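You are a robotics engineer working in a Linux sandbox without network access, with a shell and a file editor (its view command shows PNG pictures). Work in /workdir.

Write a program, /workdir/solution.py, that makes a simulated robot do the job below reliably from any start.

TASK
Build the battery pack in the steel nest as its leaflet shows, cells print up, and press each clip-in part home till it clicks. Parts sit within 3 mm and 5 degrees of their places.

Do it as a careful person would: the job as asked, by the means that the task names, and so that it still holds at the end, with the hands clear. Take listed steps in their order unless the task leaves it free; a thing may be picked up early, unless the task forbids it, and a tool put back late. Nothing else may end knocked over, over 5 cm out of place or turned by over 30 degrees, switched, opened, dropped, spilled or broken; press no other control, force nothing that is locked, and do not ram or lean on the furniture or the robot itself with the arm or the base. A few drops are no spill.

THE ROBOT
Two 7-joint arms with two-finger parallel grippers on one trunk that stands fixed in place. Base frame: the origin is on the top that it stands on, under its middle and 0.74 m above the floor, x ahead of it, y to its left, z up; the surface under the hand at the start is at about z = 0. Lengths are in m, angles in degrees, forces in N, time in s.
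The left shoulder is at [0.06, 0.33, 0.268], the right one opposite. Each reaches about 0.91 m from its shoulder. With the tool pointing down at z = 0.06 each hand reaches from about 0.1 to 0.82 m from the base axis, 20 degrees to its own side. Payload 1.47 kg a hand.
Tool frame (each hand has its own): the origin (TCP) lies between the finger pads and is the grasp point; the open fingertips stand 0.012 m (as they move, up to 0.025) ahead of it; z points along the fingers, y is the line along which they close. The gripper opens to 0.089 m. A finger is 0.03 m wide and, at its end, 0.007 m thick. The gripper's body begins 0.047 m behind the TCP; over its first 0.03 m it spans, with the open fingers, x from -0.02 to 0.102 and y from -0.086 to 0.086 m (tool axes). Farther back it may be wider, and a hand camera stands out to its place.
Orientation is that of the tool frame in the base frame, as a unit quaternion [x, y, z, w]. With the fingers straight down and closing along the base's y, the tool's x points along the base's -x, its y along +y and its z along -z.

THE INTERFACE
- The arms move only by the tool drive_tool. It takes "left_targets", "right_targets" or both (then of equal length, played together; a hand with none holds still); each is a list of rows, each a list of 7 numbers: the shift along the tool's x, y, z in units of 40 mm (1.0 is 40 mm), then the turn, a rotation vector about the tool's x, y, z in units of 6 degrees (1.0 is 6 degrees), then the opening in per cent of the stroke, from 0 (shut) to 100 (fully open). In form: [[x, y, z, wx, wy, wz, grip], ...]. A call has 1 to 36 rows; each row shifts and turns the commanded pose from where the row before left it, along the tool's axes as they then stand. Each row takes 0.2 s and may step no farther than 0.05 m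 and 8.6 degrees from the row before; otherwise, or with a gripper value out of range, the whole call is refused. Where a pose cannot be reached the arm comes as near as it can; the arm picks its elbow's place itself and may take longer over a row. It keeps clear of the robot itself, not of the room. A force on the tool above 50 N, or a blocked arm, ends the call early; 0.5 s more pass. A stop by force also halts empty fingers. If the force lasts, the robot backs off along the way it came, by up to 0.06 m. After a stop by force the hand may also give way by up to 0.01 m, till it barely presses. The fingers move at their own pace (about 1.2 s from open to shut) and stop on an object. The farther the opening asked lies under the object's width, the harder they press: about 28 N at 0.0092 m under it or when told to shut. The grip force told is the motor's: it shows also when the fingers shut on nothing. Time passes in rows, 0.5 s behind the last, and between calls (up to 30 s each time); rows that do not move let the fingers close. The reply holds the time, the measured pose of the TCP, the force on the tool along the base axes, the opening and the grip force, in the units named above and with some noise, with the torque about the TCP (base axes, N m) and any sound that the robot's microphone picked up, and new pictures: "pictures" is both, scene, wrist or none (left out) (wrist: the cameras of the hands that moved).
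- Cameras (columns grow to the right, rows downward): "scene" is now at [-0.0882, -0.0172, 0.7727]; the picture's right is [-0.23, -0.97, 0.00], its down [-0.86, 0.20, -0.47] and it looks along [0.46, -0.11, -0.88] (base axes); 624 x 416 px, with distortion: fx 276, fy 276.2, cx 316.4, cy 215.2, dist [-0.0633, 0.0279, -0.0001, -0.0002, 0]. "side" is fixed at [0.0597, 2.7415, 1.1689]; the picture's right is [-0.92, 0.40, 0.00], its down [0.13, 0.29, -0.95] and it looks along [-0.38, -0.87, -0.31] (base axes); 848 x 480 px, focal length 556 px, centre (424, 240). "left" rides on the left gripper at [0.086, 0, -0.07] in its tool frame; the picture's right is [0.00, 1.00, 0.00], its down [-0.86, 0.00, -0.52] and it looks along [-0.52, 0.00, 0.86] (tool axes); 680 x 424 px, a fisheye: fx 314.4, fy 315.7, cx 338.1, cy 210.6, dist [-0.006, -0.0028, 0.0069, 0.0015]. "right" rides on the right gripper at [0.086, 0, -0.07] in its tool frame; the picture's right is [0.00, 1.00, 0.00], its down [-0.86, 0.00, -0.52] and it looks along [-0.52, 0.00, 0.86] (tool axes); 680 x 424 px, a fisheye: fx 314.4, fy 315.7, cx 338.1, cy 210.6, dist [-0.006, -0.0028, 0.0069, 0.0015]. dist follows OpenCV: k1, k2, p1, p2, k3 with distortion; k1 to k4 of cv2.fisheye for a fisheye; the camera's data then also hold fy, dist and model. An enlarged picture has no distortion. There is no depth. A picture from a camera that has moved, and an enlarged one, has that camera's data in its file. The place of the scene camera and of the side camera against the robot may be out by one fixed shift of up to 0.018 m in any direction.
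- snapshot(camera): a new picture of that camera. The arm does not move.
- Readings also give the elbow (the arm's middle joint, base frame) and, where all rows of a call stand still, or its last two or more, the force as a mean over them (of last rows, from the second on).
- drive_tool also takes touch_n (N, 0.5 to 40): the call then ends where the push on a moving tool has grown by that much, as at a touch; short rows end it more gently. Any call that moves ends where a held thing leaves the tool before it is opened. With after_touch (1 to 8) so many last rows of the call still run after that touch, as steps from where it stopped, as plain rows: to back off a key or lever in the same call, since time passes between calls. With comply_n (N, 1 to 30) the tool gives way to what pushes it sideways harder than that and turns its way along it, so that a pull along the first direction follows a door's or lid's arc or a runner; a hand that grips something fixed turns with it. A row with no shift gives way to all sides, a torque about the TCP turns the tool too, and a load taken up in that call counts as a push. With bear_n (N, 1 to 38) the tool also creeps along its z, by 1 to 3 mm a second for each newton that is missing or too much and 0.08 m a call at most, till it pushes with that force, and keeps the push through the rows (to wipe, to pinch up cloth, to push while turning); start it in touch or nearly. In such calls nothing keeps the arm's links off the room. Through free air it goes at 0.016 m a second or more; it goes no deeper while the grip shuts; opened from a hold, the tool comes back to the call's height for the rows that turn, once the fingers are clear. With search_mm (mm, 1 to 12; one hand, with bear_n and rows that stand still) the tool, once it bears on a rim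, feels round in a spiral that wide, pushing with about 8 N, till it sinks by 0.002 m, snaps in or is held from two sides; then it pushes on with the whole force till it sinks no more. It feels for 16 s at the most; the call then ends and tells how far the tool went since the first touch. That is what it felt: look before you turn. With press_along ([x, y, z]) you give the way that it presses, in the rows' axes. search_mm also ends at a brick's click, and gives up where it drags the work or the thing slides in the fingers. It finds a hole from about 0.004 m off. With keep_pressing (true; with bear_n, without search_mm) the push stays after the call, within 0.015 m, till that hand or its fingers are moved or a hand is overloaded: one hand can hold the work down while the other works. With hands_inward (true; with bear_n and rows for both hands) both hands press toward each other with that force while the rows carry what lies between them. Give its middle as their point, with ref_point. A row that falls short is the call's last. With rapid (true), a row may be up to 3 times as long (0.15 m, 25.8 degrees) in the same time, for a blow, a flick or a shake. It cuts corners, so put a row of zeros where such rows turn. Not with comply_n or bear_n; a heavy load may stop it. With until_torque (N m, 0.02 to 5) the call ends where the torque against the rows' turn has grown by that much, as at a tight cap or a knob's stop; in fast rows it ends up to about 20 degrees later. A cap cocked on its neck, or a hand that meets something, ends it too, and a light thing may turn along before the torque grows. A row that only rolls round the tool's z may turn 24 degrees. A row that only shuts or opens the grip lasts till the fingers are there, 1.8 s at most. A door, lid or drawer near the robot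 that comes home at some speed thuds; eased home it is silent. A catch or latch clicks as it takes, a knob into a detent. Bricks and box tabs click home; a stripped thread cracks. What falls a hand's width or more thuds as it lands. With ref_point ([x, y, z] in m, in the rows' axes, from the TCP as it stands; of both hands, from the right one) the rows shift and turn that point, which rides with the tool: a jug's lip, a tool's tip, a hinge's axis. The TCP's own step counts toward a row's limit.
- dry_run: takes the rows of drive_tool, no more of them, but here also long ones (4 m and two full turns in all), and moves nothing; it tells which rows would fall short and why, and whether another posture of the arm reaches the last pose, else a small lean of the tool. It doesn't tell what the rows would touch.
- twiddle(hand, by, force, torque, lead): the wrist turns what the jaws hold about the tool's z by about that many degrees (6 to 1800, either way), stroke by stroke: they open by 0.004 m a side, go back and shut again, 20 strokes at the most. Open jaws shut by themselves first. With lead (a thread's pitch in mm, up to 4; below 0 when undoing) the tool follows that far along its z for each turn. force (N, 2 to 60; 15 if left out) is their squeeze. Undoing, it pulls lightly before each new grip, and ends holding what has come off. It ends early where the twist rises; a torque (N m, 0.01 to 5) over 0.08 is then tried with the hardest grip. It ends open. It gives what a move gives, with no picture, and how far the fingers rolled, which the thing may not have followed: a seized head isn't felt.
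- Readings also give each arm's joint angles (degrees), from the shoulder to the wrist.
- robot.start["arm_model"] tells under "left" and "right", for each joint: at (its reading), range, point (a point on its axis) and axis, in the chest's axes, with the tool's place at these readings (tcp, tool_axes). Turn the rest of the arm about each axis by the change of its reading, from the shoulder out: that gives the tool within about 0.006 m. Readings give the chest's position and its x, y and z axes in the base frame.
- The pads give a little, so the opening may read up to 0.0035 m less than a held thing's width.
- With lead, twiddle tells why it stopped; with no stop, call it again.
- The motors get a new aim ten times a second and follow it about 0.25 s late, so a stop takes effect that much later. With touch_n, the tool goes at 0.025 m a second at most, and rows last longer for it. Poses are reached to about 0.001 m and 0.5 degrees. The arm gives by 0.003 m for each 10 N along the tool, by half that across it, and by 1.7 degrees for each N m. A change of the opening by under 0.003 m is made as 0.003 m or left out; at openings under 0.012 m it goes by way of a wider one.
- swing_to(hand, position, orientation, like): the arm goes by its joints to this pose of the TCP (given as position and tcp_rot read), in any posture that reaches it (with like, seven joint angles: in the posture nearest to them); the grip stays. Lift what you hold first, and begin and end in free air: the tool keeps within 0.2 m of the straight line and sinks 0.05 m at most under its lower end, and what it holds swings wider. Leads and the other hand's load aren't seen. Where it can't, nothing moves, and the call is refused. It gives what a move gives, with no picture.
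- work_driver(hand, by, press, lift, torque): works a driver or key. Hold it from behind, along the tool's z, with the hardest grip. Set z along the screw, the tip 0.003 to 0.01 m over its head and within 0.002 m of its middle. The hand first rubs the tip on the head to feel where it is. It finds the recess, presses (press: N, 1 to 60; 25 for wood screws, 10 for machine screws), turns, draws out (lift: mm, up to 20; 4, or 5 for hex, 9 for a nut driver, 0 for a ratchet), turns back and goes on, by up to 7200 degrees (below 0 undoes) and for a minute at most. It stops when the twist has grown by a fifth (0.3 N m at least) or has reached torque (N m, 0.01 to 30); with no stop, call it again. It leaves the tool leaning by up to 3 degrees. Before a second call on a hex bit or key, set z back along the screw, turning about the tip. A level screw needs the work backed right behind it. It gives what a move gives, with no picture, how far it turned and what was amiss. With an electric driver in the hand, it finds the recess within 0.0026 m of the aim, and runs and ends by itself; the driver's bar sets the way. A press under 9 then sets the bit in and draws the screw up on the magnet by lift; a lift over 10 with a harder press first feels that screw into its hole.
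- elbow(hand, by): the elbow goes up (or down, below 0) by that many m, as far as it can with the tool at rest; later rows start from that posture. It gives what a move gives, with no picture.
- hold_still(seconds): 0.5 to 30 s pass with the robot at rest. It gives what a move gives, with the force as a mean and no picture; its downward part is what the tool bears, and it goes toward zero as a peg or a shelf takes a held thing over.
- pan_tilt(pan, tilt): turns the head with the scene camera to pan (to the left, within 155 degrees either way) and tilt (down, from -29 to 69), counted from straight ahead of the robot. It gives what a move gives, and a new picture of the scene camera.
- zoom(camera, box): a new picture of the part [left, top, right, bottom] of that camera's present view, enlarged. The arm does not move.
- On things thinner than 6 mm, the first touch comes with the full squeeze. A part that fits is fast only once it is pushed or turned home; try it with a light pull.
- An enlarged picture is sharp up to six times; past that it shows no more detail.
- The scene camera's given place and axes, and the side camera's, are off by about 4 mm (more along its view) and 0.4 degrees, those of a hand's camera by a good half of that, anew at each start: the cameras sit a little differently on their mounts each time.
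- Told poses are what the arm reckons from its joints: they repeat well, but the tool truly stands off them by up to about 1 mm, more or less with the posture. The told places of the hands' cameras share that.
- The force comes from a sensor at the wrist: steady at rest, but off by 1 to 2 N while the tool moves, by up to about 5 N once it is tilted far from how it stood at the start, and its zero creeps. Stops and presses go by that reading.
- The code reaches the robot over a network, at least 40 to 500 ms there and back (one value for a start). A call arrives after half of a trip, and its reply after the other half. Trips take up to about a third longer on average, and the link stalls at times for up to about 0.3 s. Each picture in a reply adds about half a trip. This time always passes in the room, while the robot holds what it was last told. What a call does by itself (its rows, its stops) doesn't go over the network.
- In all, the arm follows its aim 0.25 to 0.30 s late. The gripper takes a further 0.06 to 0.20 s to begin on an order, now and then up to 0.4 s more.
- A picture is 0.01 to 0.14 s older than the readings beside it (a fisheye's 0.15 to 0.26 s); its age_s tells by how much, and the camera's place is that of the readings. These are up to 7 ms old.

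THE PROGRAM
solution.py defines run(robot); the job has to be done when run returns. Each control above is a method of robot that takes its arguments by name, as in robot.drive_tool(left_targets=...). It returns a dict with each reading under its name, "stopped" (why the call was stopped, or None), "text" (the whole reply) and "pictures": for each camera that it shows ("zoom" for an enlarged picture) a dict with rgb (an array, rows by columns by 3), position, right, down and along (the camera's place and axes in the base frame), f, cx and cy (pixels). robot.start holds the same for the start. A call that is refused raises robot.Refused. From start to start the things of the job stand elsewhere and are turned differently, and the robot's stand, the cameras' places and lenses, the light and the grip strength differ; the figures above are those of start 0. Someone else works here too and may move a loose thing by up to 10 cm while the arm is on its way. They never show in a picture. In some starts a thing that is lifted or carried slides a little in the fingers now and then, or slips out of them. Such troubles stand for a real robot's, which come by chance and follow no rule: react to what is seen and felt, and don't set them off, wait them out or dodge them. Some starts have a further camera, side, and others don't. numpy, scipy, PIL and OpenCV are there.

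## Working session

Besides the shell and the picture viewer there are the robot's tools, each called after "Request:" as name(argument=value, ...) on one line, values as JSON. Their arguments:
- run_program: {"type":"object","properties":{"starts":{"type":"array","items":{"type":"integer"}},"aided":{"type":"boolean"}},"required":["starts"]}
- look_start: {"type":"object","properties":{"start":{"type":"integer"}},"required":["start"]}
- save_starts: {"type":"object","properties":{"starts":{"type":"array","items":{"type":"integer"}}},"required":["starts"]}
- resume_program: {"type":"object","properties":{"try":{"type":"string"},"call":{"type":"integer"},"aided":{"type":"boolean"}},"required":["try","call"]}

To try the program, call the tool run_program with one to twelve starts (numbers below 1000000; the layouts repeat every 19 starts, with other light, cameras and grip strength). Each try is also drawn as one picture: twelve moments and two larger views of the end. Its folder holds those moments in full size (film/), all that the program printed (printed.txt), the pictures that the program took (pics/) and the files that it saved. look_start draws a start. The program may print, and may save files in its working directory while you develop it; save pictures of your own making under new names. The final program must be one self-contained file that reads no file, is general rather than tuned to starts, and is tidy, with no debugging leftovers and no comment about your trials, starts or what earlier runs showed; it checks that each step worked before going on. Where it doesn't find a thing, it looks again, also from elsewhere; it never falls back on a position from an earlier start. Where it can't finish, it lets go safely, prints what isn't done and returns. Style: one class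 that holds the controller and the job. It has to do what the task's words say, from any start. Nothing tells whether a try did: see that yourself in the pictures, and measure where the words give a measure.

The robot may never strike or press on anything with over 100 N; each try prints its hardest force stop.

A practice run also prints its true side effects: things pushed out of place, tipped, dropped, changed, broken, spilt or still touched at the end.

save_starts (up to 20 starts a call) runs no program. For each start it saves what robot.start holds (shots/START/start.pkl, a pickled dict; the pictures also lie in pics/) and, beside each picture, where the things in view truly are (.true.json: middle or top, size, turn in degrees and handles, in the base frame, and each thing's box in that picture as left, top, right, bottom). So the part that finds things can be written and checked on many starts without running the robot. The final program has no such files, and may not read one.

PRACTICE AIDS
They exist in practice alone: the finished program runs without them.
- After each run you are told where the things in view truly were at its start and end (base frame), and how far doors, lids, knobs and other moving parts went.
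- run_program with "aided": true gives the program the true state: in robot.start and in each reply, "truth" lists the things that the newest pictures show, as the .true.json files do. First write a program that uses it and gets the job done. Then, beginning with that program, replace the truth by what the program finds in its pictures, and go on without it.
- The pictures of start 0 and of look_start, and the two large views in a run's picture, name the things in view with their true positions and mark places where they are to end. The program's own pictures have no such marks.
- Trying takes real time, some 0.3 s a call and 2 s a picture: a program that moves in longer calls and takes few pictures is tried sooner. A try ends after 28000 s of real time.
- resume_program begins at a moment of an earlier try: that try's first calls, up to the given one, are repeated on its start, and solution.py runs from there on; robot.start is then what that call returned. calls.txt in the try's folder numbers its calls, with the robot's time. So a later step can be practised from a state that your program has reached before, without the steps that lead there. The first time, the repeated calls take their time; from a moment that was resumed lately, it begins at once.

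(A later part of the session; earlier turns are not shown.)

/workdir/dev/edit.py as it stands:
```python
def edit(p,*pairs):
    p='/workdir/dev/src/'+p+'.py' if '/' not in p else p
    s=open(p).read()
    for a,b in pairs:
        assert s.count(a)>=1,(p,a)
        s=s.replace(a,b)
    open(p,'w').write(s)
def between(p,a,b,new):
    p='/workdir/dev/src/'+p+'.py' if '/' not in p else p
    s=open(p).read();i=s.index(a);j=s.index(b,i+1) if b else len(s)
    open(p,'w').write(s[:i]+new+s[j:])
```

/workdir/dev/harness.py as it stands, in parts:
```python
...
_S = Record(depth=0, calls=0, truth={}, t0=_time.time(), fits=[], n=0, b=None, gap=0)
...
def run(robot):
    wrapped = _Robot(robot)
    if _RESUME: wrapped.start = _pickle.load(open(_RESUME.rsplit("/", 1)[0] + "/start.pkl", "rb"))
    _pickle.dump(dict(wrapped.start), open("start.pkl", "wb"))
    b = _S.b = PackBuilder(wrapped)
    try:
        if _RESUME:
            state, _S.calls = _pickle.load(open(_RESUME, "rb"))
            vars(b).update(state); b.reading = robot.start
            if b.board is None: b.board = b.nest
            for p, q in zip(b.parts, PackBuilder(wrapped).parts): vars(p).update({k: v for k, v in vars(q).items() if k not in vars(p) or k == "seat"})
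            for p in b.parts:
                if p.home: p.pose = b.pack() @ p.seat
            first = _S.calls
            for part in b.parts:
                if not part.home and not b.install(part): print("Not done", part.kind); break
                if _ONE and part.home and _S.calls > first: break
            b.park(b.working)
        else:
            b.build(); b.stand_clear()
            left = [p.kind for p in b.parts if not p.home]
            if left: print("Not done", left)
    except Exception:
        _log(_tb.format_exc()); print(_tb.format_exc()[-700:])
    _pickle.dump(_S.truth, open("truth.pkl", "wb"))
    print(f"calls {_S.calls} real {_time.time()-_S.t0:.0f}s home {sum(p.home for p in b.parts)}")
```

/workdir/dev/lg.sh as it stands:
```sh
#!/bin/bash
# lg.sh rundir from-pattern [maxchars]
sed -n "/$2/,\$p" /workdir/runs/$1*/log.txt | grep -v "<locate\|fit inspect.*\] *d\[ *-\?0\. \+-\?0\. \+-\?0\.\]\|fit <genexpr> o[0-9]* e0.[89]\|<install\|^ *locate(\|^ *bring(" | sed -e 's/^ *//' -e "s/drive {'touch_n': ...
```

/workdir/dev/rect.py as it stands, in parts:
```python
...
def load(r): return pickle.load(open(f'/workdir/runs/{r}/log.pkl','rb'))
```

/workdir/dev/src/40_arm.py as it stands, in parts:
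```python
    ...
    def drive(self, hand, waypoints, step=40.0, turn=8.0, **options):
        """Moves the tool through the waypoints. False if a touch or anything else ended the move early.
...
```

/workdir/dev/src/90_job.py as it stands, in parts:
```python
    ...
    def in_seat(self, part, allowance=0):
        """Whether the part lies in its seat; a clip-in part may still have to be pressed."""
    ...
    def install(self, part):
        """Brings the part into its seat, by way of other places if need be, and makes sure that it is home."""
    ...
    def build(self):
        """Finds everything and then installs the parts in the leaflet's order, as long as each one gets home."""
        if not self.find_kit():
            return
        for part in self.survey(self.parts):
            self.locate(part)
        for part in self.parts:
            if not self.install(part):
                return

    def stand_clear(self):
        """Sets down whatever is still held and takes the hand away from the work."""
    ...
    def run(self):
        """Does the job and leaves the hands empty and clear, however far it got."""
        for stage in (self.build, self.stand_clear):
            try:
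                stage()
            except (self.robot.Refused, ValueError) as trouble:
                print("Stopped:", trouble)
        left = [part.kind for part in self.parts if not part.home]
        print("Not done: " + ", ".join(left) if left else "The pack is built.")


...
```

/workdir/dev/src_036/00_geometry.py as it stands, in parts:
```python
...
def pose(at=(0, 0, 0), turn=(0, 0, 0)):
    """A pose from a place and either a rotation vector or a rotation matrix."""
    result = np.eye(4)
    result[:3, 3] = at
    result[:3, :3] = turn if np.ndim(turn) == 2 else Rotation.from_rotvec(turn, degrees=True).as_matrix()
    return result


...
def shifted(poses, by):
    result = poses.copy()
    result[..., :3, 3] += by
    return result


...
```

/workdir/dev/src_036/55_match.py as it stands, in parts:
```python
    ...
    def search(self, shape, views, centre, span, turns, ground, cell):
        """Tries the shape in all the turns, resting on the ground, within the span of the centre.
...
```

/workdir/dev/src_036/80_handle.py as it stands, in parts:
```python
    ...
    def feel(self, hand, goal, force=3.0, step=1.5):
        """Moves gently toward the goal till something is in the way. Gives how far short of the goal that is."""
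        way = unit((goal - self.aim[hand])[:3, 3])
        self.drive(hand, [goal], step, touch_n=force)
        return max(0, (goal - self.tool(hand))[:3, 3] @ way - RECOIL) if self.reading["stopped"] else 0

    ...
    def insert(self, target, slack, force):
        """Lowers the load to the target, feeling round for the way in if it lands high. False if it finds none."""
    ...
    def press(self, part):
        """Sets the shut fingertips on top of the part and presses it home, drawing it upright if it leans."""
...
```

```bash
cd /workdir/dev; grep -oh "heard: [^']*" /workdir/runs/0[23]*/log.txt | sort | uniq -c; python - <<'E'
import glob,re,collections,numpy as np
np.set_printoptions(suppress=True,precision=1,linewidth=200)
after=collections.defaultdict(list); before=collections.defaultdict(list); snaps=[]; probes=[]
for f in sorted(glob.glob('/workdir/runs/03[1-7]_start*/log.txt')):
    L=open(f).read().split('\n'); kind=None; sn=False; n=0; seq=[]
    for l in L:
        m=re.match(r'install\((.*)\)',l)
        if m: kind=m.group(1); sn=False
        if 'heard: snap' in l: sn=True; n+=1
        m=re.search(r'<inspect -> None \[([^\]]*)\]',l)
        if m: (after if sn else before)[kind].append(float(m.group(1).split()[2]))
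        m=re.search(r"touch_n': 4\} p\[([^\]]*)\] F\[([^\]]*)\]",l)
        if m: seq.append([np.array(m.group(1).split(),float),np.array(m.group(2).split(),float),None])
        m=re.search(r"feel\(\w+\) -> ([\d.]+)",l)
        if m and seq and seq[-1][2] is None: seq[-1][2]=float(m.group(1))
        if re.match(r'\s*(inspect|bring|follow_nest|put_away|<install|locate)',l) or 'fit sight' in l:
            if len(seq)>1: probes.append((f.split('/')[3],kind,seq))
            seq=[]
    snaps.append(n)
print(collections.Counter(snaps))
for k in after:
    a,b=np.sort(after[k]),np.sort(before[k]); print(k,len(a),'after',a[:2],np.median(a),a[-4:],'before',b[:4],np.median(b))
print(len(probes))
for r,k,s in probes: print(r,k,' | '.join(f"{(p-s[0][0])[:2]} {h}" for p,F,h in s))
E
```

```text
      1 heard: pop
    337 heard: snap
      4 heard: thud
Counter({6: 45, 1: 4, 3: 1, 0: 1})
protection board 48 after [0.3 0.3] 0.4 [0.5 0.6 0.6 0.6] before [1.5 1.5 1.5 1.5] 1.6
tab bridge 46 after [0.4 0.5] 0.6 [0.8 0.8 0.8 0.8] before [1.5 1.7 1.7 1.7] 1.8
terminal block 46 after [0.3 0.3] 0.5 [0.7 0.7 0.7 0.8] before [1.4 1.4 1.5 1.5] 1.7
fuse 47 after [0.3 0.4] 0.7 [1.  1.1 1.1 1.5] before [2.9 3.2 3.5 3.6] 4.5
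cover 45 after [-0.1  0.1] 0.5 [0.7 0.7 0.7 0.7] before [1.2 1.4 1.4 1.4] 1.7
terminal cap 45 after [0.1 0.2] 0.5 [1.  1.  1.1 1.6] before [1.2 1.4 1.5 1.5] 1.7
101
031_start58 fuse [0. 0.] 5.88 | [-0.4  0. ] 4.88 | [-0.4  1.2] 5.7 | [0.7 1.6] 4.99 | [0.  1.1] 5.01 | [-0.6  0.9] 5.92
031_start58 cover [0. 0.] None | [0.6 0.2] 1.26
031_start59 terminal block [0. 0.] 3.68 | [ 0.  -1.3] 3.76 | [0.1 0.5] 3.66 | [ 1.5 -0.1] 3.75 | [-1.6  0.5] 3.88 | [0.6 0.5] 3.78
031_start59 cover [0. 0.] None | [0.  0.1] 2.01
031_start59 terminal cap [0. 0.] 6.36 | [-0.5 -1.2] 3.26
031_start62 cover [0. 0.] None | [0.  0.2] 2.3
031_start62 terminal cap [0. 0.] 5.02 | [-0.3 -0.4] 2.12
031_start65 spacer pad [0. 0.] 10.29 | [ 0.2 -1.3] 0.9
031_start65 cover [0. 0.] None | [0.2 0.2] 2.16
031_start76 cover [0. 0.] None | [ 0.2 -0.1] 1.43
031_start81 tab bridge [0. 0.] 20.99 | [-0.4 -1.9] 20.79 | [-0.2  0.4] 21.49 | [ 1.  -0.6] 20.79 | [-1.7 -0.9] 20.8
031_start81 cover [0. 0.] None | [0.1 0.1] 1.85
031_start81 terminal cap [0. 0.] 4.65 | [-0.3 -0.2] 4.05 | [-0.7  0.9] 4.77 | [0.5 0.1] 1.65
031_start83 cover [0. 0.] None | [-0.1  0.1] 1.46
031_start85 protection board [0. 0.] 3.53 | [-0.8 -1.8] None
031_start85 cover [0. 0.] None | [-0.2 -0.1] 1.61
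031_start86 cell [0. 0.] 5.76 | [-0.4 -1.7] 5.35 | [0. 0.] 5.68 | [ 1.3 -0.3] 5.26 | [-0.5 -0.3] 4.87
031_start86 cover [0. 0.] None | [-0.4 -0.2] 3.01
031_start86 terminal cap [0. 0.] 5.29 | [-0.2 -0.7] 2.99
031_start87 cover [0. 0.] None | [-0.1  0. ] 0.88
035_start88 chassis [0. 0.] 3.91 | [-0.6 -1.2] 0.92
035_start88 cover [0. 0.] 20.26 | [-0.1 -1.1] 20.85 | [-0.1  0.2] 2.36
035_start88 terminal cap [0. 0.] 5.69 | [-0.1 -1.5] 2.9
035_start89 terminal block [0. 0.] 4.24 | [-0.9 -1. ] 4.54 | [0.1 0.8] 4.55 | [ 1.1 -0.1] 4.54 | [-1.9 -0.7] 4.25
035_start89 terminal block [0. 0.] 4.86 | [-0.1 -1.2] 4.65 | [-1.   0.4] 4.78 | [1.5 0.3] 4.85 | [-1.6 -0.1] 4.75
035_start89 terminal block [0. 0.] 4.78 | [-0.8 -1.8] 4.37 | [-0.3  0.6] 4.68 | [ 1.1 -0.2] 4.58 | [-1.5  0.3] 4.79
035_start89 cover [0. 0.] None | [ 0.3 -0.1] 1.87
035_start90 terminal block [0. 0.] 3.73 | [ 0.3 -0.7] 1.84
035_start90 cover [0. 0.] None | [0.6 0.3] 1.35
035_start90 terminal cap [0. 0.] 5.44 | [ 0.2 -0.9] 5.63 | [0.2 0.5] 6.04 | [ 0.3 -0.1] 6.35 | [-0.5 -0.1] 2.45
035_start91 cover [0. 0.] None | [0.8 0.1] 1.1
035_start91 terminal cap [0. 0.] 4.13 | [ 0.8 -0.9] 5.13 | [0.1 0.5] 4.52 | [0.8 0.1] 4.94 | [-0.5 -0.2] 1.43
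035_start92 cover [0. 0.] None | [0.1 0.1] 2.03
035_start92 terminal cap [0. 0.] 5.14 | [ 0.4 -0.4] 5.53 | [0.4 0.9] 5.93 | [0.8 0.7] 6.93 | [-0.2  0.4] 2.74
035_start93 protection board [0. 0.] 3.98 | [-0.9 -1.8] 0.39
035_start93 tab bridge [0. 0.] 21.08 | [-1.  -0.1] 21.08 | [-1.3  1.4] 22.38 | [0.  0.7] 21.48 | [-2.3  0.7] 21.48
035_start93 cover [0. 0.] None | [ 0.1 -0.1] 1.91
035_start94 chassis [0. 0.] 3.49 | [ 0.7 -0.7] 4.49 | [0.4 0.8] 4.49 | [1.  0.2] 5.18 | [0.1 0.7] 1.31
035_start94 spacer pad [0. 0.] 9.35 | [-0.4 -1.5] 0.55
035_start94 spacer pad [0. 0.] 6.34 | [-0.6 -0.8] 1.15
035_start95 cover [0. 0.] None | [ 0.2 -0.3] 2.39
035_start95 terminal cap [0. 0.] 5.17 | [-0.4 -1.4] 2.97
035_start96 cover [0. 0.] None | [0.3 0.4] 1.15
035_start96 terminal cap [0. 0.] 5.27 | [ 0.1 -0.5] 2.47
035_start97 cell [0. 0.] 3.08 | [-0.8 -0.6] 3.63 | [ 0.3 -0.2] 2.82 | [ 1.  -0.3] 2.88 | [-0.9 -0.3] 2.89 | [-0.7  0.3] 2.91
035_start97 cover [0. 0.] None | [0.  0.2] 2.27
035_start98 cover [0. 0.] None | [-0.3  0.3] 2.34
035_start99 cover [0. 0.] None | [0.1 0.1] 1.91
035_start99 terminal cap [0. 0.] 6.31 | [-0.2 -0.7] 3.01
036_start100 cover [0. 0.] None | [-0.1 -0.1] 1.18
036_start101 cover [0. 0.] None | [0.3 0.3] 2.12
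036_start102 cover [0. 0.] None | [0.1 0.4] 2.1
036_start103 tab bridge [0. 0.] 21.63 | [-0.5 -1.4] 19.73 | [0.1 0.5] 21.54 | [ 0.7 -1.4] 19.83 | [-2.  0.] 21.34
036_start103 cover [0. 0.] None | [-0.2 -0.2] 1.85
036_start103 terminal cap [0. 0.] 4.45 | [-0.3 -0.9] 4.35 | [0.1 0.4] 3.65
036_start104 cover [0. 0.] None | [ 0.1 -0.2] 2.38
036_start105 cover [0. 0.] None | [0.2 0.1] 1.54
036_start106 cover [0. 0.] None | [ 0.5 -0.2] 1.73
036_start106 terminal cap [0. 0.] 4.82 | [ 0.  -1.2] 2.02
036_start107 terminal block [0. 0.] 4.67 | [ 0.  -1.5] 4.56 | [0.6 1.1] 4.47 | [ 0.6 -1. ] 4.79 | [-0.8 -0.6] 4.56
036_start107 terminal block [0. 0.] 4.4 | [-0.2 -0.4] 4.21 | [0.9 1.9] 4.3 | [1.5 0.4] 4.21 | [-1.2  0.8] 3.9
036_start107 terminal block [0. 0.] 4.18 | [ 0.4 -2.2] 3.98 | [-0.1  0.2] 4.18 | [ 1.3 -0.4] 4.07 | [-1.4 -0.9] 4.07
036_start107 cover [0. 0.] None | [0.2 0.5] 1.82
036_start108 protection board [0. 0.] 3.72 | [-0.7 -1.1] 2.42
036_start108 cover [0. 0.] None | [ 0.3 -0.1] 1.79
036_start108 terminal cap [0. 0.] 4.23 | [-0.5 -1.4] 1.73
036_start109 cover [0. 0.] None | [0.1 0.5] 0.89
036_start110 terminal block [0. 0.] 4.33 | [-0.2 -0.6] 4.55 | [0.7 0. ] 4.58 | [0.7 0.3] 4.65 | [-1.2  0.2] 4.43
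036_start110 terminal block [0. 0.] 4.65 | [ 0.4 -1.2] 4.75 | [-0.1  1.5] 4.83 | [ 1.3 -0.6] 4.66 | [-0.6 -0.2] 4.65
036_start110 cover [0. 0.] None | [0.5 0.1] 1.82
036_start110 terminal cap [0. 0.] 4.52 | [-0.1 -0.9] 4.72 | [-0.1  0.3] 4.53 | [0.8 0.2] 6.12 | [-0.8 -0.3] 1.82
036_start111 cover [0. 0.] None | [0.4 0.2] 2.01
036_start111 terminal cap [0. 0.] 4.38 | [-0.5 -1.1] 2.18
037_start112 protection board [0. 0.] 3.6 | [-0.3 -1.1] None
037_start112 cover [0. 0.] None | [0.3 0.2] 2.1
037_start113 cover [0. 0.] None | [ 0.4 -0.1] 1.45
037_start114 cover [0. 0.] None | [-0.1  0.2] 2.2
037_start115 tab bridge [0. 0.] 2.93 | [ 0.1 -0.6] 3.11 | [0.2 1.4] 2.92 | [0.4 0.3] 2.95 | [-1.3 -0.2] 2.73 | [-1.  -0.2] 2.84
037_start115 cover [0. 0.] None | [0.2 0.2] 1.28
037_start116 terminal block [0. 0.] 4.65 | [-0.1 -2.5] 1.97
037_start116 cover [0. 0.] None | [ 0.2 -0.2] 1.85
037_start116 terminal cap [0. 0.] 5.88 | [-0.1 -1.7] 2.97
037_start117 cover [0. 0.] None | [0.2 0.3] 1.57
037_start118 cover [0. 0.] None | [-0.2  0.2] 1.71
037_start118 terminal cap [0. 0.] 4.38 | [-0.1 -1.2] 2.29
037_start119 tab bridge [0. 0.] 20.97 | [ 0.1 -0.3] 20.76 | [-0.7  2.7] 22.67 | [ 1.3 -0.2] 20.98 | [-1.8  1.6] 22.97
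037_start119 tab bridge [0. 0.] 20.77 | [0.6 0.1] 20.67 | [-0.5  2. ] 22.67 | [1.4 0.7] 20.97 | [-1.1  1.1] 21.37
037_start119 cover [0. 0.] None | [ 0.5 -0.1] 1.25
037_start119 terminal cap [0. 0.] 4.95 | [-0.5 -0.3] 2.36
037_start120 cover [0. 0.] 6.83 | [0.3 0.3] 4.75 | [-0.3  0.9] 4.8 | [1.1 1.4] 5.93 | [-1.   0.5] 3.83
037_start121 chassis [0. 0.] 2.95 | [ 0.2 -1.2] 4.13 | [ 0.  -0.1] 2.47
037_start121 spacer pad [0. 0.] 3.56 | [-0.7 -0.4] 3.48 | [-0.1  0.6] 4.19 | [1.  0.6] 3.36 | [-1.3  0.7] 3.48 | [0.9 0.3] 3.66
037_start121 spacer pad [0. 0.] 3.81 | [-0.5 -1.6] 3.69 | [0.5 0.1] 3.74 | [ 1.3 -0.2] 4.11 | [-1.2  0.3] 3.62
037_start121 spacer pad [0. 0.] 3.78 | [-0.8 -1.5] 3.88 | [-0.3  0.3] 3.79 | [0.9 0.3] 3.98 | [-2.5 -0.1] 3.68
037_start121 terminal block [0. 0.] 5.94 | [-0.4 -2.2] 3.54 | [0.2 1.2] 6.15 | [ 1.4 -0.7] 6.15 | [-0.7 -0.4] 5.95 | [ 0.3 -2.1] 4.73
037_start121 terminal block [0. 0.] 3.59 | [ 0.6 -1.4] 2.7 | [0.2 0.5] 3.91 | [0.7 0.7] 4.42 | [-0.4  0.1] 2.7 | [-1.1  0.2] 2.89
037_start121 cover [0. 0.] None | [0.4 0.5] 1.62
037_start122 cover [0. 0.] None | [0.  0.2] 2.63
037_start123 tab bridge [0. 0.] 21.09 | [-0.8 -0.9] 20.6 | [0.3 0.6] 21.6 | [1.3 0.5] 21.1 | [-1.9  0.2] 20.9
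037_start123 cover [0. 0.] None | [ 0.3 -0.1] 1.52
037_start123 terminal cap [0. 0.] 7.29 | [-0.5 -2. ] 4.68 | [-0.5  1.8] 7.28 | [0.8 0.5] 7.38 | [-1.4  1. ] 7.09 | [-0.2 -2. ] 4.68
```

```bash
cd /workdir/dev; cp -r src src_037; cat edit.py; cat mk.py; python - <<'E'
from edit import edit
edit('40_arm',
 ('''keeps its readings and counts the clicks that were heard."""''', '''keeps its readings and counts the clicks, less what popped off."""'''),
 ('''heard.count("snap") + heard.count("click")''', '''heard.count("snap") + heard.count("click") - heard.count("pop")'''))
edit('80_handle',
 ('''        """Lowers the load onto the aimed pose. Gives how far above that it comes to rest."""
        hand = self.load.hand
        self.drive(hand, [shifted(aimed, (self.aim[hand] - aimed)[2, 3] * Z)])
        return self.feel(hand, shifted(aimed, -1.5 * Z), 4, 1.2) - 1.5
''', '''        """Lowers the load onto the aimed pose, or as near as it gets sideways. Gives how far above that it rests."""
        hand = self.load.hand
        if self.feel(hand, shifted(aimed, (self.aim[hand] - aimed)[2, 3] * Z), 2.5, 0.2):
            aimed = shifted(aimed, (self.aim[hand] - aimed)[:3, 3] * [1, 1, 0])
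        return self.feel(hand, shifted(aimed, -1.5 * Z), 4, 1.2) - 1.5
'''))
edit('90_job',
 ('if part.clips and self.clicks == clicks and self.in_seat(part):', 'if part.clips and self.clicks <= clicks and self.in_seat(part):'),
 ('[:, 2].mean() < 0.6', '[:, 2].mean() < 1'),
 ('''    def build(self):''', '''    def refasten(self):
        """Presses the clip-in parts again, the latest first, while a click is missing. False if it stays missing."""
        fitted = [part for part in self.parts if part.clips and part.home]
        for part in reversed(fitted):
            if self.clicks < len(fitted):
                self.press(part)
        return self.clicks >= len(fitted)

    def build(self):'''))
E
grep -n "self.clicks" src/*
```

```text
def edit(p,*pairs):
    p='/workdir/dev/src/'+p+'.py' if '/' not in p else p
    s=open(p).read()
    for a,b in pairs:
        assert s.count(a)>=1,(p,a)
        s=s.replace(a,b)
    open(p,'w').write(s)
def between(p,a,b,new):
    p='/workdir/dev/src/'+p+'.py' if '/' not in p else p
    s=open(p).read();i=s.index(a);j=s.index(b,i+1) if b else len(s)
    open(p,'w').write(s[:i]+new+s[j:])
"""mk.py [plain] [state.pkl] : builds solution.py"""
import sys,glob
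src=''.join(open(f).read() for f in sorted(glob.glob('/workdir/dev/src/*.py')))
if 'plain' not in sys.argv:
    st=[a for a in sys.argv[1:] if a.endswith('.pkl')]
    src+=f"\n_VERBOSE={'v' in sys.argv}\n_KEEP={'keep' in sys.argv}\n_ONE={'one' in sys.argv}\n_RESUME={__import__('os').path.abspath(st[0]) if st else ''!r}\n"+open('/workdir/dev/harness.py').read()
    if st:
        import pickle;print('resume at call',pickle.load(open(st[0],'rb'))[1])
compile(src,'solution.py','exec');open('/workdir/solution.py','w').write(src)
src/30_class.py:18:        self.clicks = 0
src/40_arm.py:7:        self.clicks += heard.count("snap") + heard.count("click") - heard.count("pop")
src/80_handle.py:14:        start, unloaded, clicks = self.aim[hand], self.force(hand), self.clicks
src/80_handle.py:17:            if tool[2, 3] < goal[2, 3] or force[2] > (limit - 1 if self.clicks == clicks else 12):
src/80_handle.py:146:        hand, clicks, heights = self.load.hand, self.clicks, []
src/80_handle.py:151:            if self.clicks > clicks or not self.holding() or heights[-1] < slack / 2 and not force:
src/80_handle.py:152:                return self.clicks > clicks or self.holding()
src/90_job.py:39:        if part.clips and self.clicks <= clicks and self.in_seat(part):
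src/90_job.py:43:            part.home = self.clicks > clicks or self.in_seat(part) and self.off_seat(part)[:, 2].mean() < 1
src/90_job.py:60:            if blocked > 2 or not self.locate(part) or self.secure(part, self.clicks):
src/90_job.py:64:            plan, clicks = self.best_plan(part), self.clicks
src/90_job.py:82:            if self.clicks < len(fitted):
src/90_job.py:84:        return self.clicks >= len(fitted)
```

```bash
cd /workdir/dev; python - <<'E'
from edit import edit, between
edit('80_handle',
 ('''        if self.feel(hand, shifted(aimed, (self.aim[hand] - aimed)[2, 3] * Z), 2.5, 0.2):
''', '''        self.feel(hand, shifted(aimed, (self.aim[hand] - aimed)[2, 3] * Z), 2.5, 0.2)
        if self.reading["stopped"]:
'''))
between('90_job', '    def refasten(self):', '    def build(self):', '''    def clicks_missing(self):
        return sum(part.clips and part.home for part in self.parts) > self.clicks

    def refasten(self):
        """Presses the clip-in parts again, the latest first, as long as one of them is loose."""
        for part in reversed(self.parts):
            if part.clips and part.home and self.clicks_missing():
                self.press(part)

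''')
edit('90_job',
 ('''            if not self.install(part):
                return
''', '''            if not self.install(part):
                return
            self.refasten()
'''),
 ('''        left = [part.kind for part in self.parts if not part.home]
''', '''        left = [part.kind for part in self.parts if not part.home]
        left += ["a clip-in part that isn't clicked home"] * self.clicks_missing()
'''))
edit('/workdir/dev/harness.py',
 ('''                if _ONE and part.home''', '''                if _S.calls > first: b.refasten()
                if _ONE and part.home'''),
 ('''home {sum(p.home for p in b.parts)}")''', '''home {sum(p.home for p in b.parts)} clicks {b.clicks}")'''))
E
python - <<'E'
import pickle,sys
sys.path.insert(0,'/workdir/dev')
s,c=pickle.load(open('/workdir/runs/037_start120/state9.pkl','rb'))
print(c,s['clicks']); s['clicks']-=1
pickle.dump((s,c),open('/workdir/runs/037_start120/state9b.pkl','wb'))
print(pickle.load(open('/workdir/runs/037_start120/state8.pkl','rb'))[1])
E
cd /workdir/dev; python mk.py /workdir/runs/037_start120/state8.pkl; awk 'length>120' src/*
```

```text
881 5
795
resume at call 795
```

Request:
resume_program(try="037_start120", call=795, aided=true)

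```text
start 120: the program ran to its end; ended at 1785 s after 134 calls; force stops 0; side effects: none; picture: runs/038_start120/film.png
truly, at the start (base frame, m): pack chassis middle [0.164, 0.087, 0.023], turned 77.0 degrees; pack cell middle [0.165, -0.26, 0.013], turned -15.0 degrees; spacer pad middle [0.38, -0.221, 0.01], turned 89.0 degrees; pack cell middle [0.296, -0.426, 0.01], turned -170.0 degrees; protection board middle [0.397, -0.29, 0.021], turned -90.0 degrees; tab bridge middle [0.14, -0.392, 0.013], turned 168.0 degrees; terminal block middle [0.379, -0.421, 0.011], turned -90.0 degrees; fuse middle [0.278, -0.371, 0.011], turned -142.0 degrees; pack cover middle [0.332, -0.017, 0.023], turned -91.0 degrees; terminal cap middle [0.426, -0.417, 0.011], turned -40.0 degrees; work t-shirt middle [0.084, -0.594, 0.046], its own corners (two of the hem, then the upper outer ends) [[0.042, -0.691, 0.002], [0.06, -0.66, 0.002], [0.123, -0.691, 0.031], [0.11, -0.689, 0.004]], the middle of its top edge [0.106, -0.535, 0.079], 12% lying open; pack leaflet middle [0.582, -0.202, 0.133], turned -87.0 degrees; folded work t-shirt middle [0.074, -0.879, 0.029], turned -89.0 degrees; folded work t-shirt middle [0.091, -0.874, 0.009], turned -91.0 degrees; pack kit board middle [0.285, -0.13, 0.008], turned -90.0 degrees; new anvil middle [0.315, 0.2, 0.019], turned -90.0 degrees
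truly, at the end (base frame, m): pack chassis middle [0.221, -0.129, 0.038], turned -90.0 degrees; pack cell middle [0.221, -0.104, 0.051], turned -90.0 degrees; spacer pad middle [0.221, -0.101, 0.043], turned 90.0 degrees; pack cell middle [0.221, -0.104, 0.036], turned -90.0 degrees; protection board middle [0.221, -0.177, 0.039], turned -90.0 degrees; tab bridge middle [0.221, -0.151, 0.043], turned -90.0 degrees; terminal block middle [0.221, -0.185, 0.053], turned 90.0 degrees; fuse middle [0.221, -0.168, 0.047], turned 91.0 degrees; pack cover middle [0.221, -0.129, 0.046], turned -90.0 degrees; terminal cap middle [0.221, -0.185, 0.068], turned -90.0 degrees; work t-shirt middle [0.085, -0.59, 0.042], its own corners (two of the hem, then the upper outer ends) [[0.042, -0.691, 0.002], [0.06, -0.66, 0.002], [0.128, -0.69, 0.035], [0.11, -0.689, 0.004]], the middle of its top edge [0.108, -0.52, 0.05], 14% lying open; folded work t-shirt middle [0.074, -0.879, 0.029], turned -89.0 degrees; folded work t-shirt middle [0.091, -0.874, 0.009], turned -91.0 degrees; burnt anvil middle [0.335, 0.47, 0.014], turned -90.0 degrees; stop bar middle [0.243, 0.35, 0.096], turned -90.0 degrees; upper die shoe middle [0.237, 0.35, 0.073], turned -90.0 degrees
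calls 929 real 2025s home 10 clicks 6
```

```bash
cd /workdir/dev; ./lg.sh 038 "bring" 2500; python - <<'E'
from edit import edit
edit('/workdir/dev/harness.py', ('''            first = _S.calls
''','''            first = _S.calls
            b.refasten()
'''))
E
python mk.py /workdir/runs/037_start120/state9b.pkl
```

```text
fit sight o004 e0.72 c0.58 ev0.91 st1 [-0.7 0.6 16.]r[-0. 0.1 0.1] d[0.6 0.7 1.]
<measure_load -> True [-0.6 -0.1 44.4]r[0.2 179.6 0.3]
#831 t2.5 p[220.6 -128.4 122.4] F[-0.1 -0.1 -0.2] gap53.9 g16 
#832 t4 p[220.2 -128.8 79.4] F[0.4 -0.1 0.2] gap53.9 g17 
#833 t4 p[220.5 -129. 76.] F[0.7 -0.5 1.4] gap53.9 g16 TOUCH 
feel(right) -> 1.53
inspect(cover) @835 t1838
fit inspect o006 e0.95 c0.96 ev1.60 st2 [-0.8 0.2 24.1]r[0.2 -0. 0.1]
<inspect -> None [-0.8 0.2 1.3]r[0.2 -0. 0.1] off0.9,1.4
press(cover) @844 t1851
#848 t3.0 p[220.6 -130.1 86.5] F[0.4 0.4 1.2] gap0.0 g22 TOUCH 
feel(right) -> 4.61
#849 drive {} p[220.8 -130. 86.3] F[-1. -1.6 6.1] gap0.0 g22 
#850 drive {} p[221. -129.9 86.1] F[-2. -2.1 11.1] gap0.0 g22 
#851 drive {} p[220.9 -130. 85.7] F[-0.2 -3.1 14.8] gap0.0 g22 
#852 drive {} p[221. -129.9 85.5] F[-1.8 -5. 20.1] gap0.0 g22 
#853 drive {} p[220.7 -130.2 84.5] F[-2.4 -3.6 21.9] gap0.0 g22 ['heard: snap']
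inspect(cover) @855 t1881
fit inspect o007 e0.97 c0.97 ev1.65 st3 [-0.5 0.5 23.5]r[0.1 0.1 0.]
<inspect -> None [-0.5 0.5 0.7]r[0.1 0.1 0.] off0.8,0.8
install(terminal cap) @864 t1892
identify o008 e0.89 c0.93 ev0.89 st5 [283.8 209.2 -3.2]r[-9.6 28.4 36.9] mk-0.0
best_plan(terminal cap) -> right SEAT cost2.3 w28.1 lean6/35 tip[9.6 0. 9.1]
pick(terminal cap) @872 t1910
#873 drive {} p[429. -423.8 103.6] F[0.6 0.3 0.7] gap35.3 g0 
fit pick o009 e0.88 c1.00 ev0.94 st1 [284.2 209. -2.8]r[-9.6 28.2 36.8] d[-0.2 -0.4 0.7]
#881 t2.5 p[435.5 -422.5 30.4] F[0. 0.8 0.9] gap35.3 g0 
#883 drive {} p[435.6 -422.5 30.5] F[0.1 1. 1.] gap28.0 g16 
<measure_load -> True [12.7 0.1 24.9]r[-0.2 -145.3 -0.1]
fit sight o011 e0.92 c0.94 ev1.02 st1 [-0. 0.5 15.8]r[0. 0.1 0.3] d[0.5 0. 0.8]
<measure_load -> True [12.5 0. 25.1]r[-0.2 -145.4 -0.1]
#894 t2.5 p[221.1 -181.7 106.] F[-0.9 0.8 0.] gap28.0 g16 
#895 t4 p[220.8 -181.6 91.1] F[-0.3 1.2 1.2] gap28.0 g16 TOUCH 
feel(right) -> 2.25
inspect(terminal cap) @897 t1960
fit inspect o013 e0.66 c0.81 ev0.65 st7 [56.1 0.6 55.7]r[0.9 -1.1 -0.1]
<inspect -> None [0.1 0.6 1.7]r[0.9 -1.1 -0.1] off0.6,2.1
press(terminal cap) @906 t1975
#910 t3.0 p[220.9 -185.7 98.6] F[0.5 0.3 1.2] gap0.0 g22 TOUCH 
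feel(right) -> 4.64
#911 drive {} p[221.2 -185.2 98.4] F[-0.8 -0.5 5.9] gap0.0 g22 
#912 drive {} p[221.3 -185.2 98.2] F[-2.3 -1. 10.6] gap0.0 g22 
#913 drive {} p[220.8 -185.2 98.] F[-1. -1.7 14.7] gap0.0 g22 
#914 drive {} p[221.2 -185.4 97.8] F[-5. -0.3 19.5] gap0.0 g22 
#915 drive {} p[221. -185.4 97.7] F[-3.6 -0.9 23.4] gap0.0 resume at call 881
```

Request:
resume_program(try="037_start120", call=881, aided=true)

```text
start 120: the program ran to its end; ended at 2720 s after 581 calls; force stops 2, the hardest at 57 N; side effects: none; picture: runs/039_start120/film.png
truly, at the start (base frame, m): pack chassis middle [0.164, 0.087, 0.023], turned 77.0 degrees; pack cell middle [0.165, -0.26, 0.013], turned -15.0 degrees; spacer pad middle [0.38, -0.221, 0.01], turned 89.0 degrees; pack cell middle [0.296, -0.426, 0.01], turned -170.0 degrees; protection board middle [0.397, -0.29, 0.021], turned -90.0 degrees; tab bridge middle [0.14, -0.392, 0.013], turned 168.0 degrees; terminal block middle [0.379, -0.421, 0.011], turned -90.0 degrees; fuse middle [0.278, -0.371, 0.011], turned -142.0 degrees; pack cover middle [0.332, -0.017, 0.023], turned -91.0 degrees; terminal cap middle [0.426, -0.417, 0.011], turned -40.0 degrees; work t-shirt middle [0.084, -0.594, 0.046], its own corners (two of the hem, then the upper outer ends) [[0.042, -0.691, 0.002], [0.06, -0.66, 0.002], [0.123, -0.691, 0.031], [0.11, -0.689, 0.004]], the middle of its top edge [0.106, -0.535, 0.079], 12% lying open; pack leaflet middle [0.582, -0.202, 0.133], turned -87.0 degrees; folded work t-shirt middle [0.074, -0.879, 0.029], turned -89.0 degrees; folded work t-shirt middle [0.091, -0.874, 0.009], turned -91.0 degrees; pack kit board middle [0.285, -0.13, 0.008], turned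 -90.0 degrees; new anvil middle [0.315, 0.2, 0.019], turned -90.0 degrees
truly, at the end (base frame, m): pack chassis middle [0.227, -0.124, 0.038], turned -89.0 degrees; pack cell middle [0.226, -0.1, 0.051], turned -89.0 degrees; pack cover middle [0.227, -0.124, 0.046], turned -89.0 degrees; terminal cap middle [0.227, -0.18, 0.068], turned -89.0 degrees; work t-shirt middle [0.085, -0.59, 0.042], its own corners (two of the hem, then the upper outer ends) [[0.042, -0.691, 0.002], [0.06, -0.66, 0.002], [0.128, -0.69, 0.035], [0.11, -0.689, 0.004]], the middle of its top edge [0.108, -0.52, 0.05], 14% lying open; folded work t-shirt middle [0.074, -0.879, 0.029], turned -89.0 degrees; folded work t-shirt middle [0.091, -0.874, 0.009], turned -91.0 degrees; burnt anvil middle [0.335, 0.47, 0.014], turned -90.0 degrees; stop bar middle [0.243, 0.35, 0.096], turned -90.0 degrees; upper die shoe middle [0.237, 0.35, 0.073], turned -90.0 degrees
calls 1462 real 1739s home 10 clicks 5
```

```bash
cd /workdir/dev; ./lg.sh 039 "." 7000
```

```text
press(cover) @881 t138
#884 drive {} p[437.4 -429.4 31.4] F[-0.1 1.4 0.] gap0.0 g0 stopped in row 16 (right hand): the force on the tool passed its limit at 57 N (the readings are from after the stop); the commanded pose is
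travel(right) -> False
#887 t3.0 p[220.8 -129.9 85.3] F[0.3 0.7 0.9] gap0.0 g0 TOUCH 
feel(right) -> 3.44
#888 drive {} p[221.2 -129.5 84.9] F[-1. -1. 6.] gap0.0 g22 
#889 drive {} p[221. -129.5 84.9] F[1. -0.9 9.3] gap0.0 g22 
#890 drive {} p[221.2 -129.3 84.7] F[-0.5 -2.9 14.8] gap0.0 g22 
#891 drive {} p[221.3 -129.3 84.6] F[-1.7 -2.7 19.1] gap0.0 g22 
#892 drive {} p[221.4 -129.4 84.6] F[-1.9 -0.3 22.3] gap0.0 g22 
#893 drive {} p[221.4 -129.4 84.5] F[-0.1 -1.3 26.2] gap0.0 g22 
#894 drive {} p[221.5 -129.5 84.4] F[-0.9 -1.3 30.6] gap0.0 g22 
#895 drive {} p[221.4 -129.5 84.4] F[0.9 -2.8 34.6] gap0.0 g22 
#896 drive {} p[221.4 -129.4 84.3] F[-0.6 -4.7 40.1] gap0.0 g22 
#897 drive {} p[221.5 -129.5 84.3] F[-1.2 -2.6 43.2] gap0.0 g22 
#898 drive {} p[221.4 -129.5 84.3] F[1.1 -2.8 44.6] gap0.0 g22 
#899 drive {} p[221.3 -129.6 84.3] F[0.9 -2.1 46.] gap0.0 g22 
#900 drive {} p[221.3 -129.6 84.2] F[0.4 -2.9 48.8] gap0.0 g22 
press(fuse) @902 t194
press(terminal block) @902 t195
#905 t3.0 p[220.2 -185.6 93.8] F[0.2 0.1 1.4] gap0.0 g0 TOUCH 
feel(right) -> 3.46
#906 drive {} p[220.3 -185.6 93.7] F[-0.7 0.6 5.2] gap0.0 g0 
#907 drive {} p[220.4 -185.2 93.5] F[-0.1 -2.5 9.7] gap0.0 g22 
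#908 drive {} p[220.5 -185.2 93.4] F[-1.2 -2.4 14.1] gap0.0 g22 
#909 drive {} p[220.9 -185.2 93.2] F[-3. -4.2 19.4] gap0.0 g22 
#910 drive {} p[220.9 -185.3 93.1] F[-1.4 -2.8 21.9] gap0.0 g22 
#911 drive {} p[220.7 -185.3 93.1] F[0. -3.3 25.7] gap0.0 g22 
#912 drive {} p[220.8 -185.4 93.] F[-1.3 -2.8 29.9] gap0.0 g22 
#913 drive {} p[220.7 -185.1 93.] F[-0.9 -6. 34.7] gap0.0 g22 
#914 drive {} p[220.7 -185.4 92.9] F[-1.7 -3.1 37.9] gap0.0 g22 
#915 drive {} p[220.9 -185.5 92.9] F[-3.6 -2.2 42.2] gap0.0 g22 
#916 drive {} p[220.7 -185.3 92.8] F[-2.3 -5.7 47.2] gap0.0 g22 
#917 drive {} p[220.4 -185.5 92.8] F[0.7 -2.3 44.3] gap0.0 g23 
#918 drive {} p[220.4 -185.4 92.8] F[0.5 -3.1 46.5] gap0.0 g22 
#919 drive {} p[220.8 -185.3 93.8] F[-1.5 1.9 4.3] gap0.0 g0 stopped in row 2 (right hand): the force on the tool passed its limit at 51 N (the readings are from after the stop); the commanded pose is
press(tab bridge) @921 t247
press(protection board) @921 t247
press(cover) @921 t247
#924 t3.0 p[220.2 -130. 85.2] F[0.5 -0.1 1.2] gap0.0 g0 TOUCH 
feel(right) -> 3.31
#925 drive {} p[220.6 -129.7 84.9] F[-0.3 0.9 4.5] gap0.0 g22 
#926 drive {} p[220.5 -129.5 84.7] F[0.3 -2.4 10.2] gap0.0 g22 
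#927 drive {} p[220.4 -129.1 84.6] F[-0.9 -2.3 14.5] gap0.0 g22 
#928 drive {} p[220.5 -129. 84.5] F[-1.8 -0.1 17.8] gap0.0 g23 
#929 drive {} p[220.7 -129. 84.5] F[-3.1 0.2 22.3] gap0.0 g22 
#930 drive {} p[220.7 -129. 84.4] F[-1.4 -0.8 26.3] gap0.0 g22 
#931 drive {} p[220.7 -128.9 84.3] F[-2.2 -0.6 30.5] gap0.0 g22 
#932 drive {} p[220.7 -128.9 84.3] F[-0.4 -1.7 34.6] gap0.0 g22 
#933 drive {} p[220.6 -129. 84.2] F[-0.7 0.5 37.8] gap0.0 g22 
#934 drive {} p[220.7 -129.1 84.2] F[-1.8 0.5 42.2] gap0.0 g22 
#935 drive {} p[220.6 -129.1 84.1] F[0. -0.6 46.2] gap0.0 g22 
#936 drive {} p[220.6 -129.1 84.1] F[-0.2 -0.6 46.3] gap0.0 g22 
#937 drive {} p[220.5 -129.2 84.1] F[-0.2 0.4 47.9] gap0.0 g22 
press(fuse) @939 t297
press(terminal block) @939 t297
#942 t3.0 p[220.4 -186.1 93.7] F[0.5 0.1 1.4] gap0.0 g0 TOUCH 
feel(right) -> 3.36
#943 drive {} p[220.6 -186. 93.5] F[-0.5 0.5 5.2] gap0.0 g1 
#944 drive {} p[220.6 -185.1 93.4] F[-0.3 -1.9 10.2] gap0.0 g22 
#945 drive {} p[220.7 -185.2 93.3] F[-0.8 0.5 13.2] gap0.0 g22 
#946 drive {} p[221.1 -185.3 93.3] F[-2.2 0.9 17.2] gap0.0 g22 
#947 drive {} p[221. -185.1 93.2] F[-1.8 -2.1 22.5] gap0.0 g22 
#948 drive {} p[221. -185.4 93.2] F[-2.7 0.7 25.4] gap0.0 g22 
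#949 drive {} p[220.8 -185.3 93.1] F[-0.9 -0.3 28.9] gap0.0 g22 
#950 drive {} p[220.9 -185.5 93.] F[-2.9 0.4 33.2] gap0.0 g22 
#951 drive {} p[220.7 -185.4 93.] F[-1.2 -0.7 37.2] gap0.0 g22 
#952 drive {} p[220.9 -185.6 92.9] F[-2.9 0.1 41.3] gap0.0 g22 
#953 drive {} p[220.8 -185.4 92.9] F[-2.1 -2.8 46.2] gap0.0 g22 
#954 drive {} p[220.8 -185.7 93.] F[-2.2 0.6 46.5] gap0.0 g22 
#955 drive {} p[220.7 -185.6 93.] F[-0.4 -1.7 48.4] gap0.0 g23 
press(tab bridge) @957 t350
press(protection board) @957 t350
press(cover) @957 t350
#960 t3.0 p[220.1 -129.9 85.3] F[0.4 0.4 1.4] gap0.0 g0 TOUCH 
feel(right) -> 3.41
#961 drive {} p[220.4 -129.7 85.] F[-0.3 1. 4.8] gap0.0 g22 
#962 drive {} p[220.4 -129.5 84.8] F[0.3 -2.2 10.4] gap0.0 g22 
#963 drive {} p[220.4 -129.3 84.8] F[-0.7 -2.6 14.9] gap0.0 g22 
#964 drive {} p[220.5 -129. 84.7] F[-1.7 -2.3 19.1] gap0.0 g22 
#965 drive {} p[220.7 -129. 84.7] F[-2.4 -0.3 22.6] gap0.0 g22 
#966 drive {} p[220.6 -129. 84.6] F[-0.4 -1.3 26.6] gap0.0 g22 
#967 drive {} p[220.6 -129. 84.5] F[-1. -1.2 30.9] gap0.0 g22 
#968 drive {} p[220.7 -129.1 84.5] F[-2.2 -1. 35.2] gap0.0 g22 
#969 drive {} p[220.6 -129.1 84.4] F[-0.2 -2.2 39.4] gap0.0 g22 
#970 drive {} p[220.6 -129.1 84.4] F[-1.1 -2. 43.7] gap0.0 g22 
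#971 drive {} p[220.6 -129.3 84.4] F[-1.2 1.1 44.] gap0.0 g22 
#972 drive {} p[220.6 -129.3 84.3] F[-2.7 -0.9 49.5] gap0.0 g22 
press(fuse) @974 t394
press(terminal block) @974 t394
#977 t3.0 p[220.4 -185.6 93.5] F[0.5 0.2 1.] gap0.0 g0 TOUCH 
feel(right) -> 3.16
#978 drive {} p[220.5 -185.6 93.4] F[-0.8 0.1 4.7] gap0.0 g0 
#979 drive {} p[220.8 -185.1 93.2] F[-3.1 -0.7 9.8] gap0.0 g22 
#980 drive {} p[220.5 -185.1 93.4] F[-1.3 -1.9 13.9] gap0.0 g22 
#981 drive {} p[220.6 -185.2 93.3] F[-3.2 -1.1 18.] gap0.0 g22 
#982 drive {} p[220.7 -185.3 93.3] F[-4.4 -0.7 22.4] gap0.0 g22 
#983 drive {} p[220.5 -185.1 93.2] F[-3.3 -4.1 27.2] gap0.0 g22 
#984 drive {} p[220.6 -185.3 93.1] F[-4.6 -1.2 30.3] gap0.0 g22 
#985 drive {} p[220.5 -185.2 93.1] F[-3.2 -4.2 35.3] gap0.0 g22 
#986 drive {} p[220.6 -185.2 93.1] F[-5.3 -3.9 40.1] gap0.0 g22 
#987 drive {} p[220.4 -185.4 93.] F[-3.4 -2.2 42.4] gap0.0 g22 
#988 drive {} p[220.3 -185.2 93.] F[-2.7 -5.5 47.3] gap0.0 g22 
press(tab bridge) @990 t442
press(protection board) @990 t442
press(cover) @990 t442
#993 t3.0 p[220. -130. 85.3] F[0.4 0.2 1.1] gap0.0 g0 TOUCH 
feel(right) -> 3.41
#994 drive {} p[220.3 -129.6 85.] F[-0.8 -1.2 6.] gap0.0 g22 
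#995 drive {} p[220.5 -129.5 84.8] F[-2.4 -1.4 10.9] gap0.0 g22 
#996 drive {} p[220.6 -129.2 84.6] F[-0.6 -2.7 14.9] gap0.0 g22 
#997 drive {} p[220.7 -129.3 84.5] F[-1.3 -0.3 18.2] gap0.0 g22 
#998 drive {} p[220.6 -129.3 84.5] F[0.3 -1.4 22.3] gap0.0 g22 
#999 drive {} p[220.6 -129.4 84.4] F[-0.5 -1.3 26.8] gap0.0 g21 
#1000 drive {} p[220.6 -129.4 84.3] F[-1.7 -1.2 31.2] gap0.0 g22 
#1001 drive {} p[220.5 -129.4 84.3] F[0.6 -2.3 35.] gap0.0 g22 
#1002 drive {} p[220.5 -129.4 84.2] F[-0.3 -2.3 39.3] gap0.0 g22 
#1003 drive {} p[220.6 -129.5 84.2] F[-1.6 -2.3 43.8] gap0.0 g22 
#1004 drive {} p[220.4 -129.5 84.2] F[1.3 -2.4 44.8] gap0.0 g22 
#1005 drive {} p[220.5 -129.6 84.1] F[-1.8 -
```

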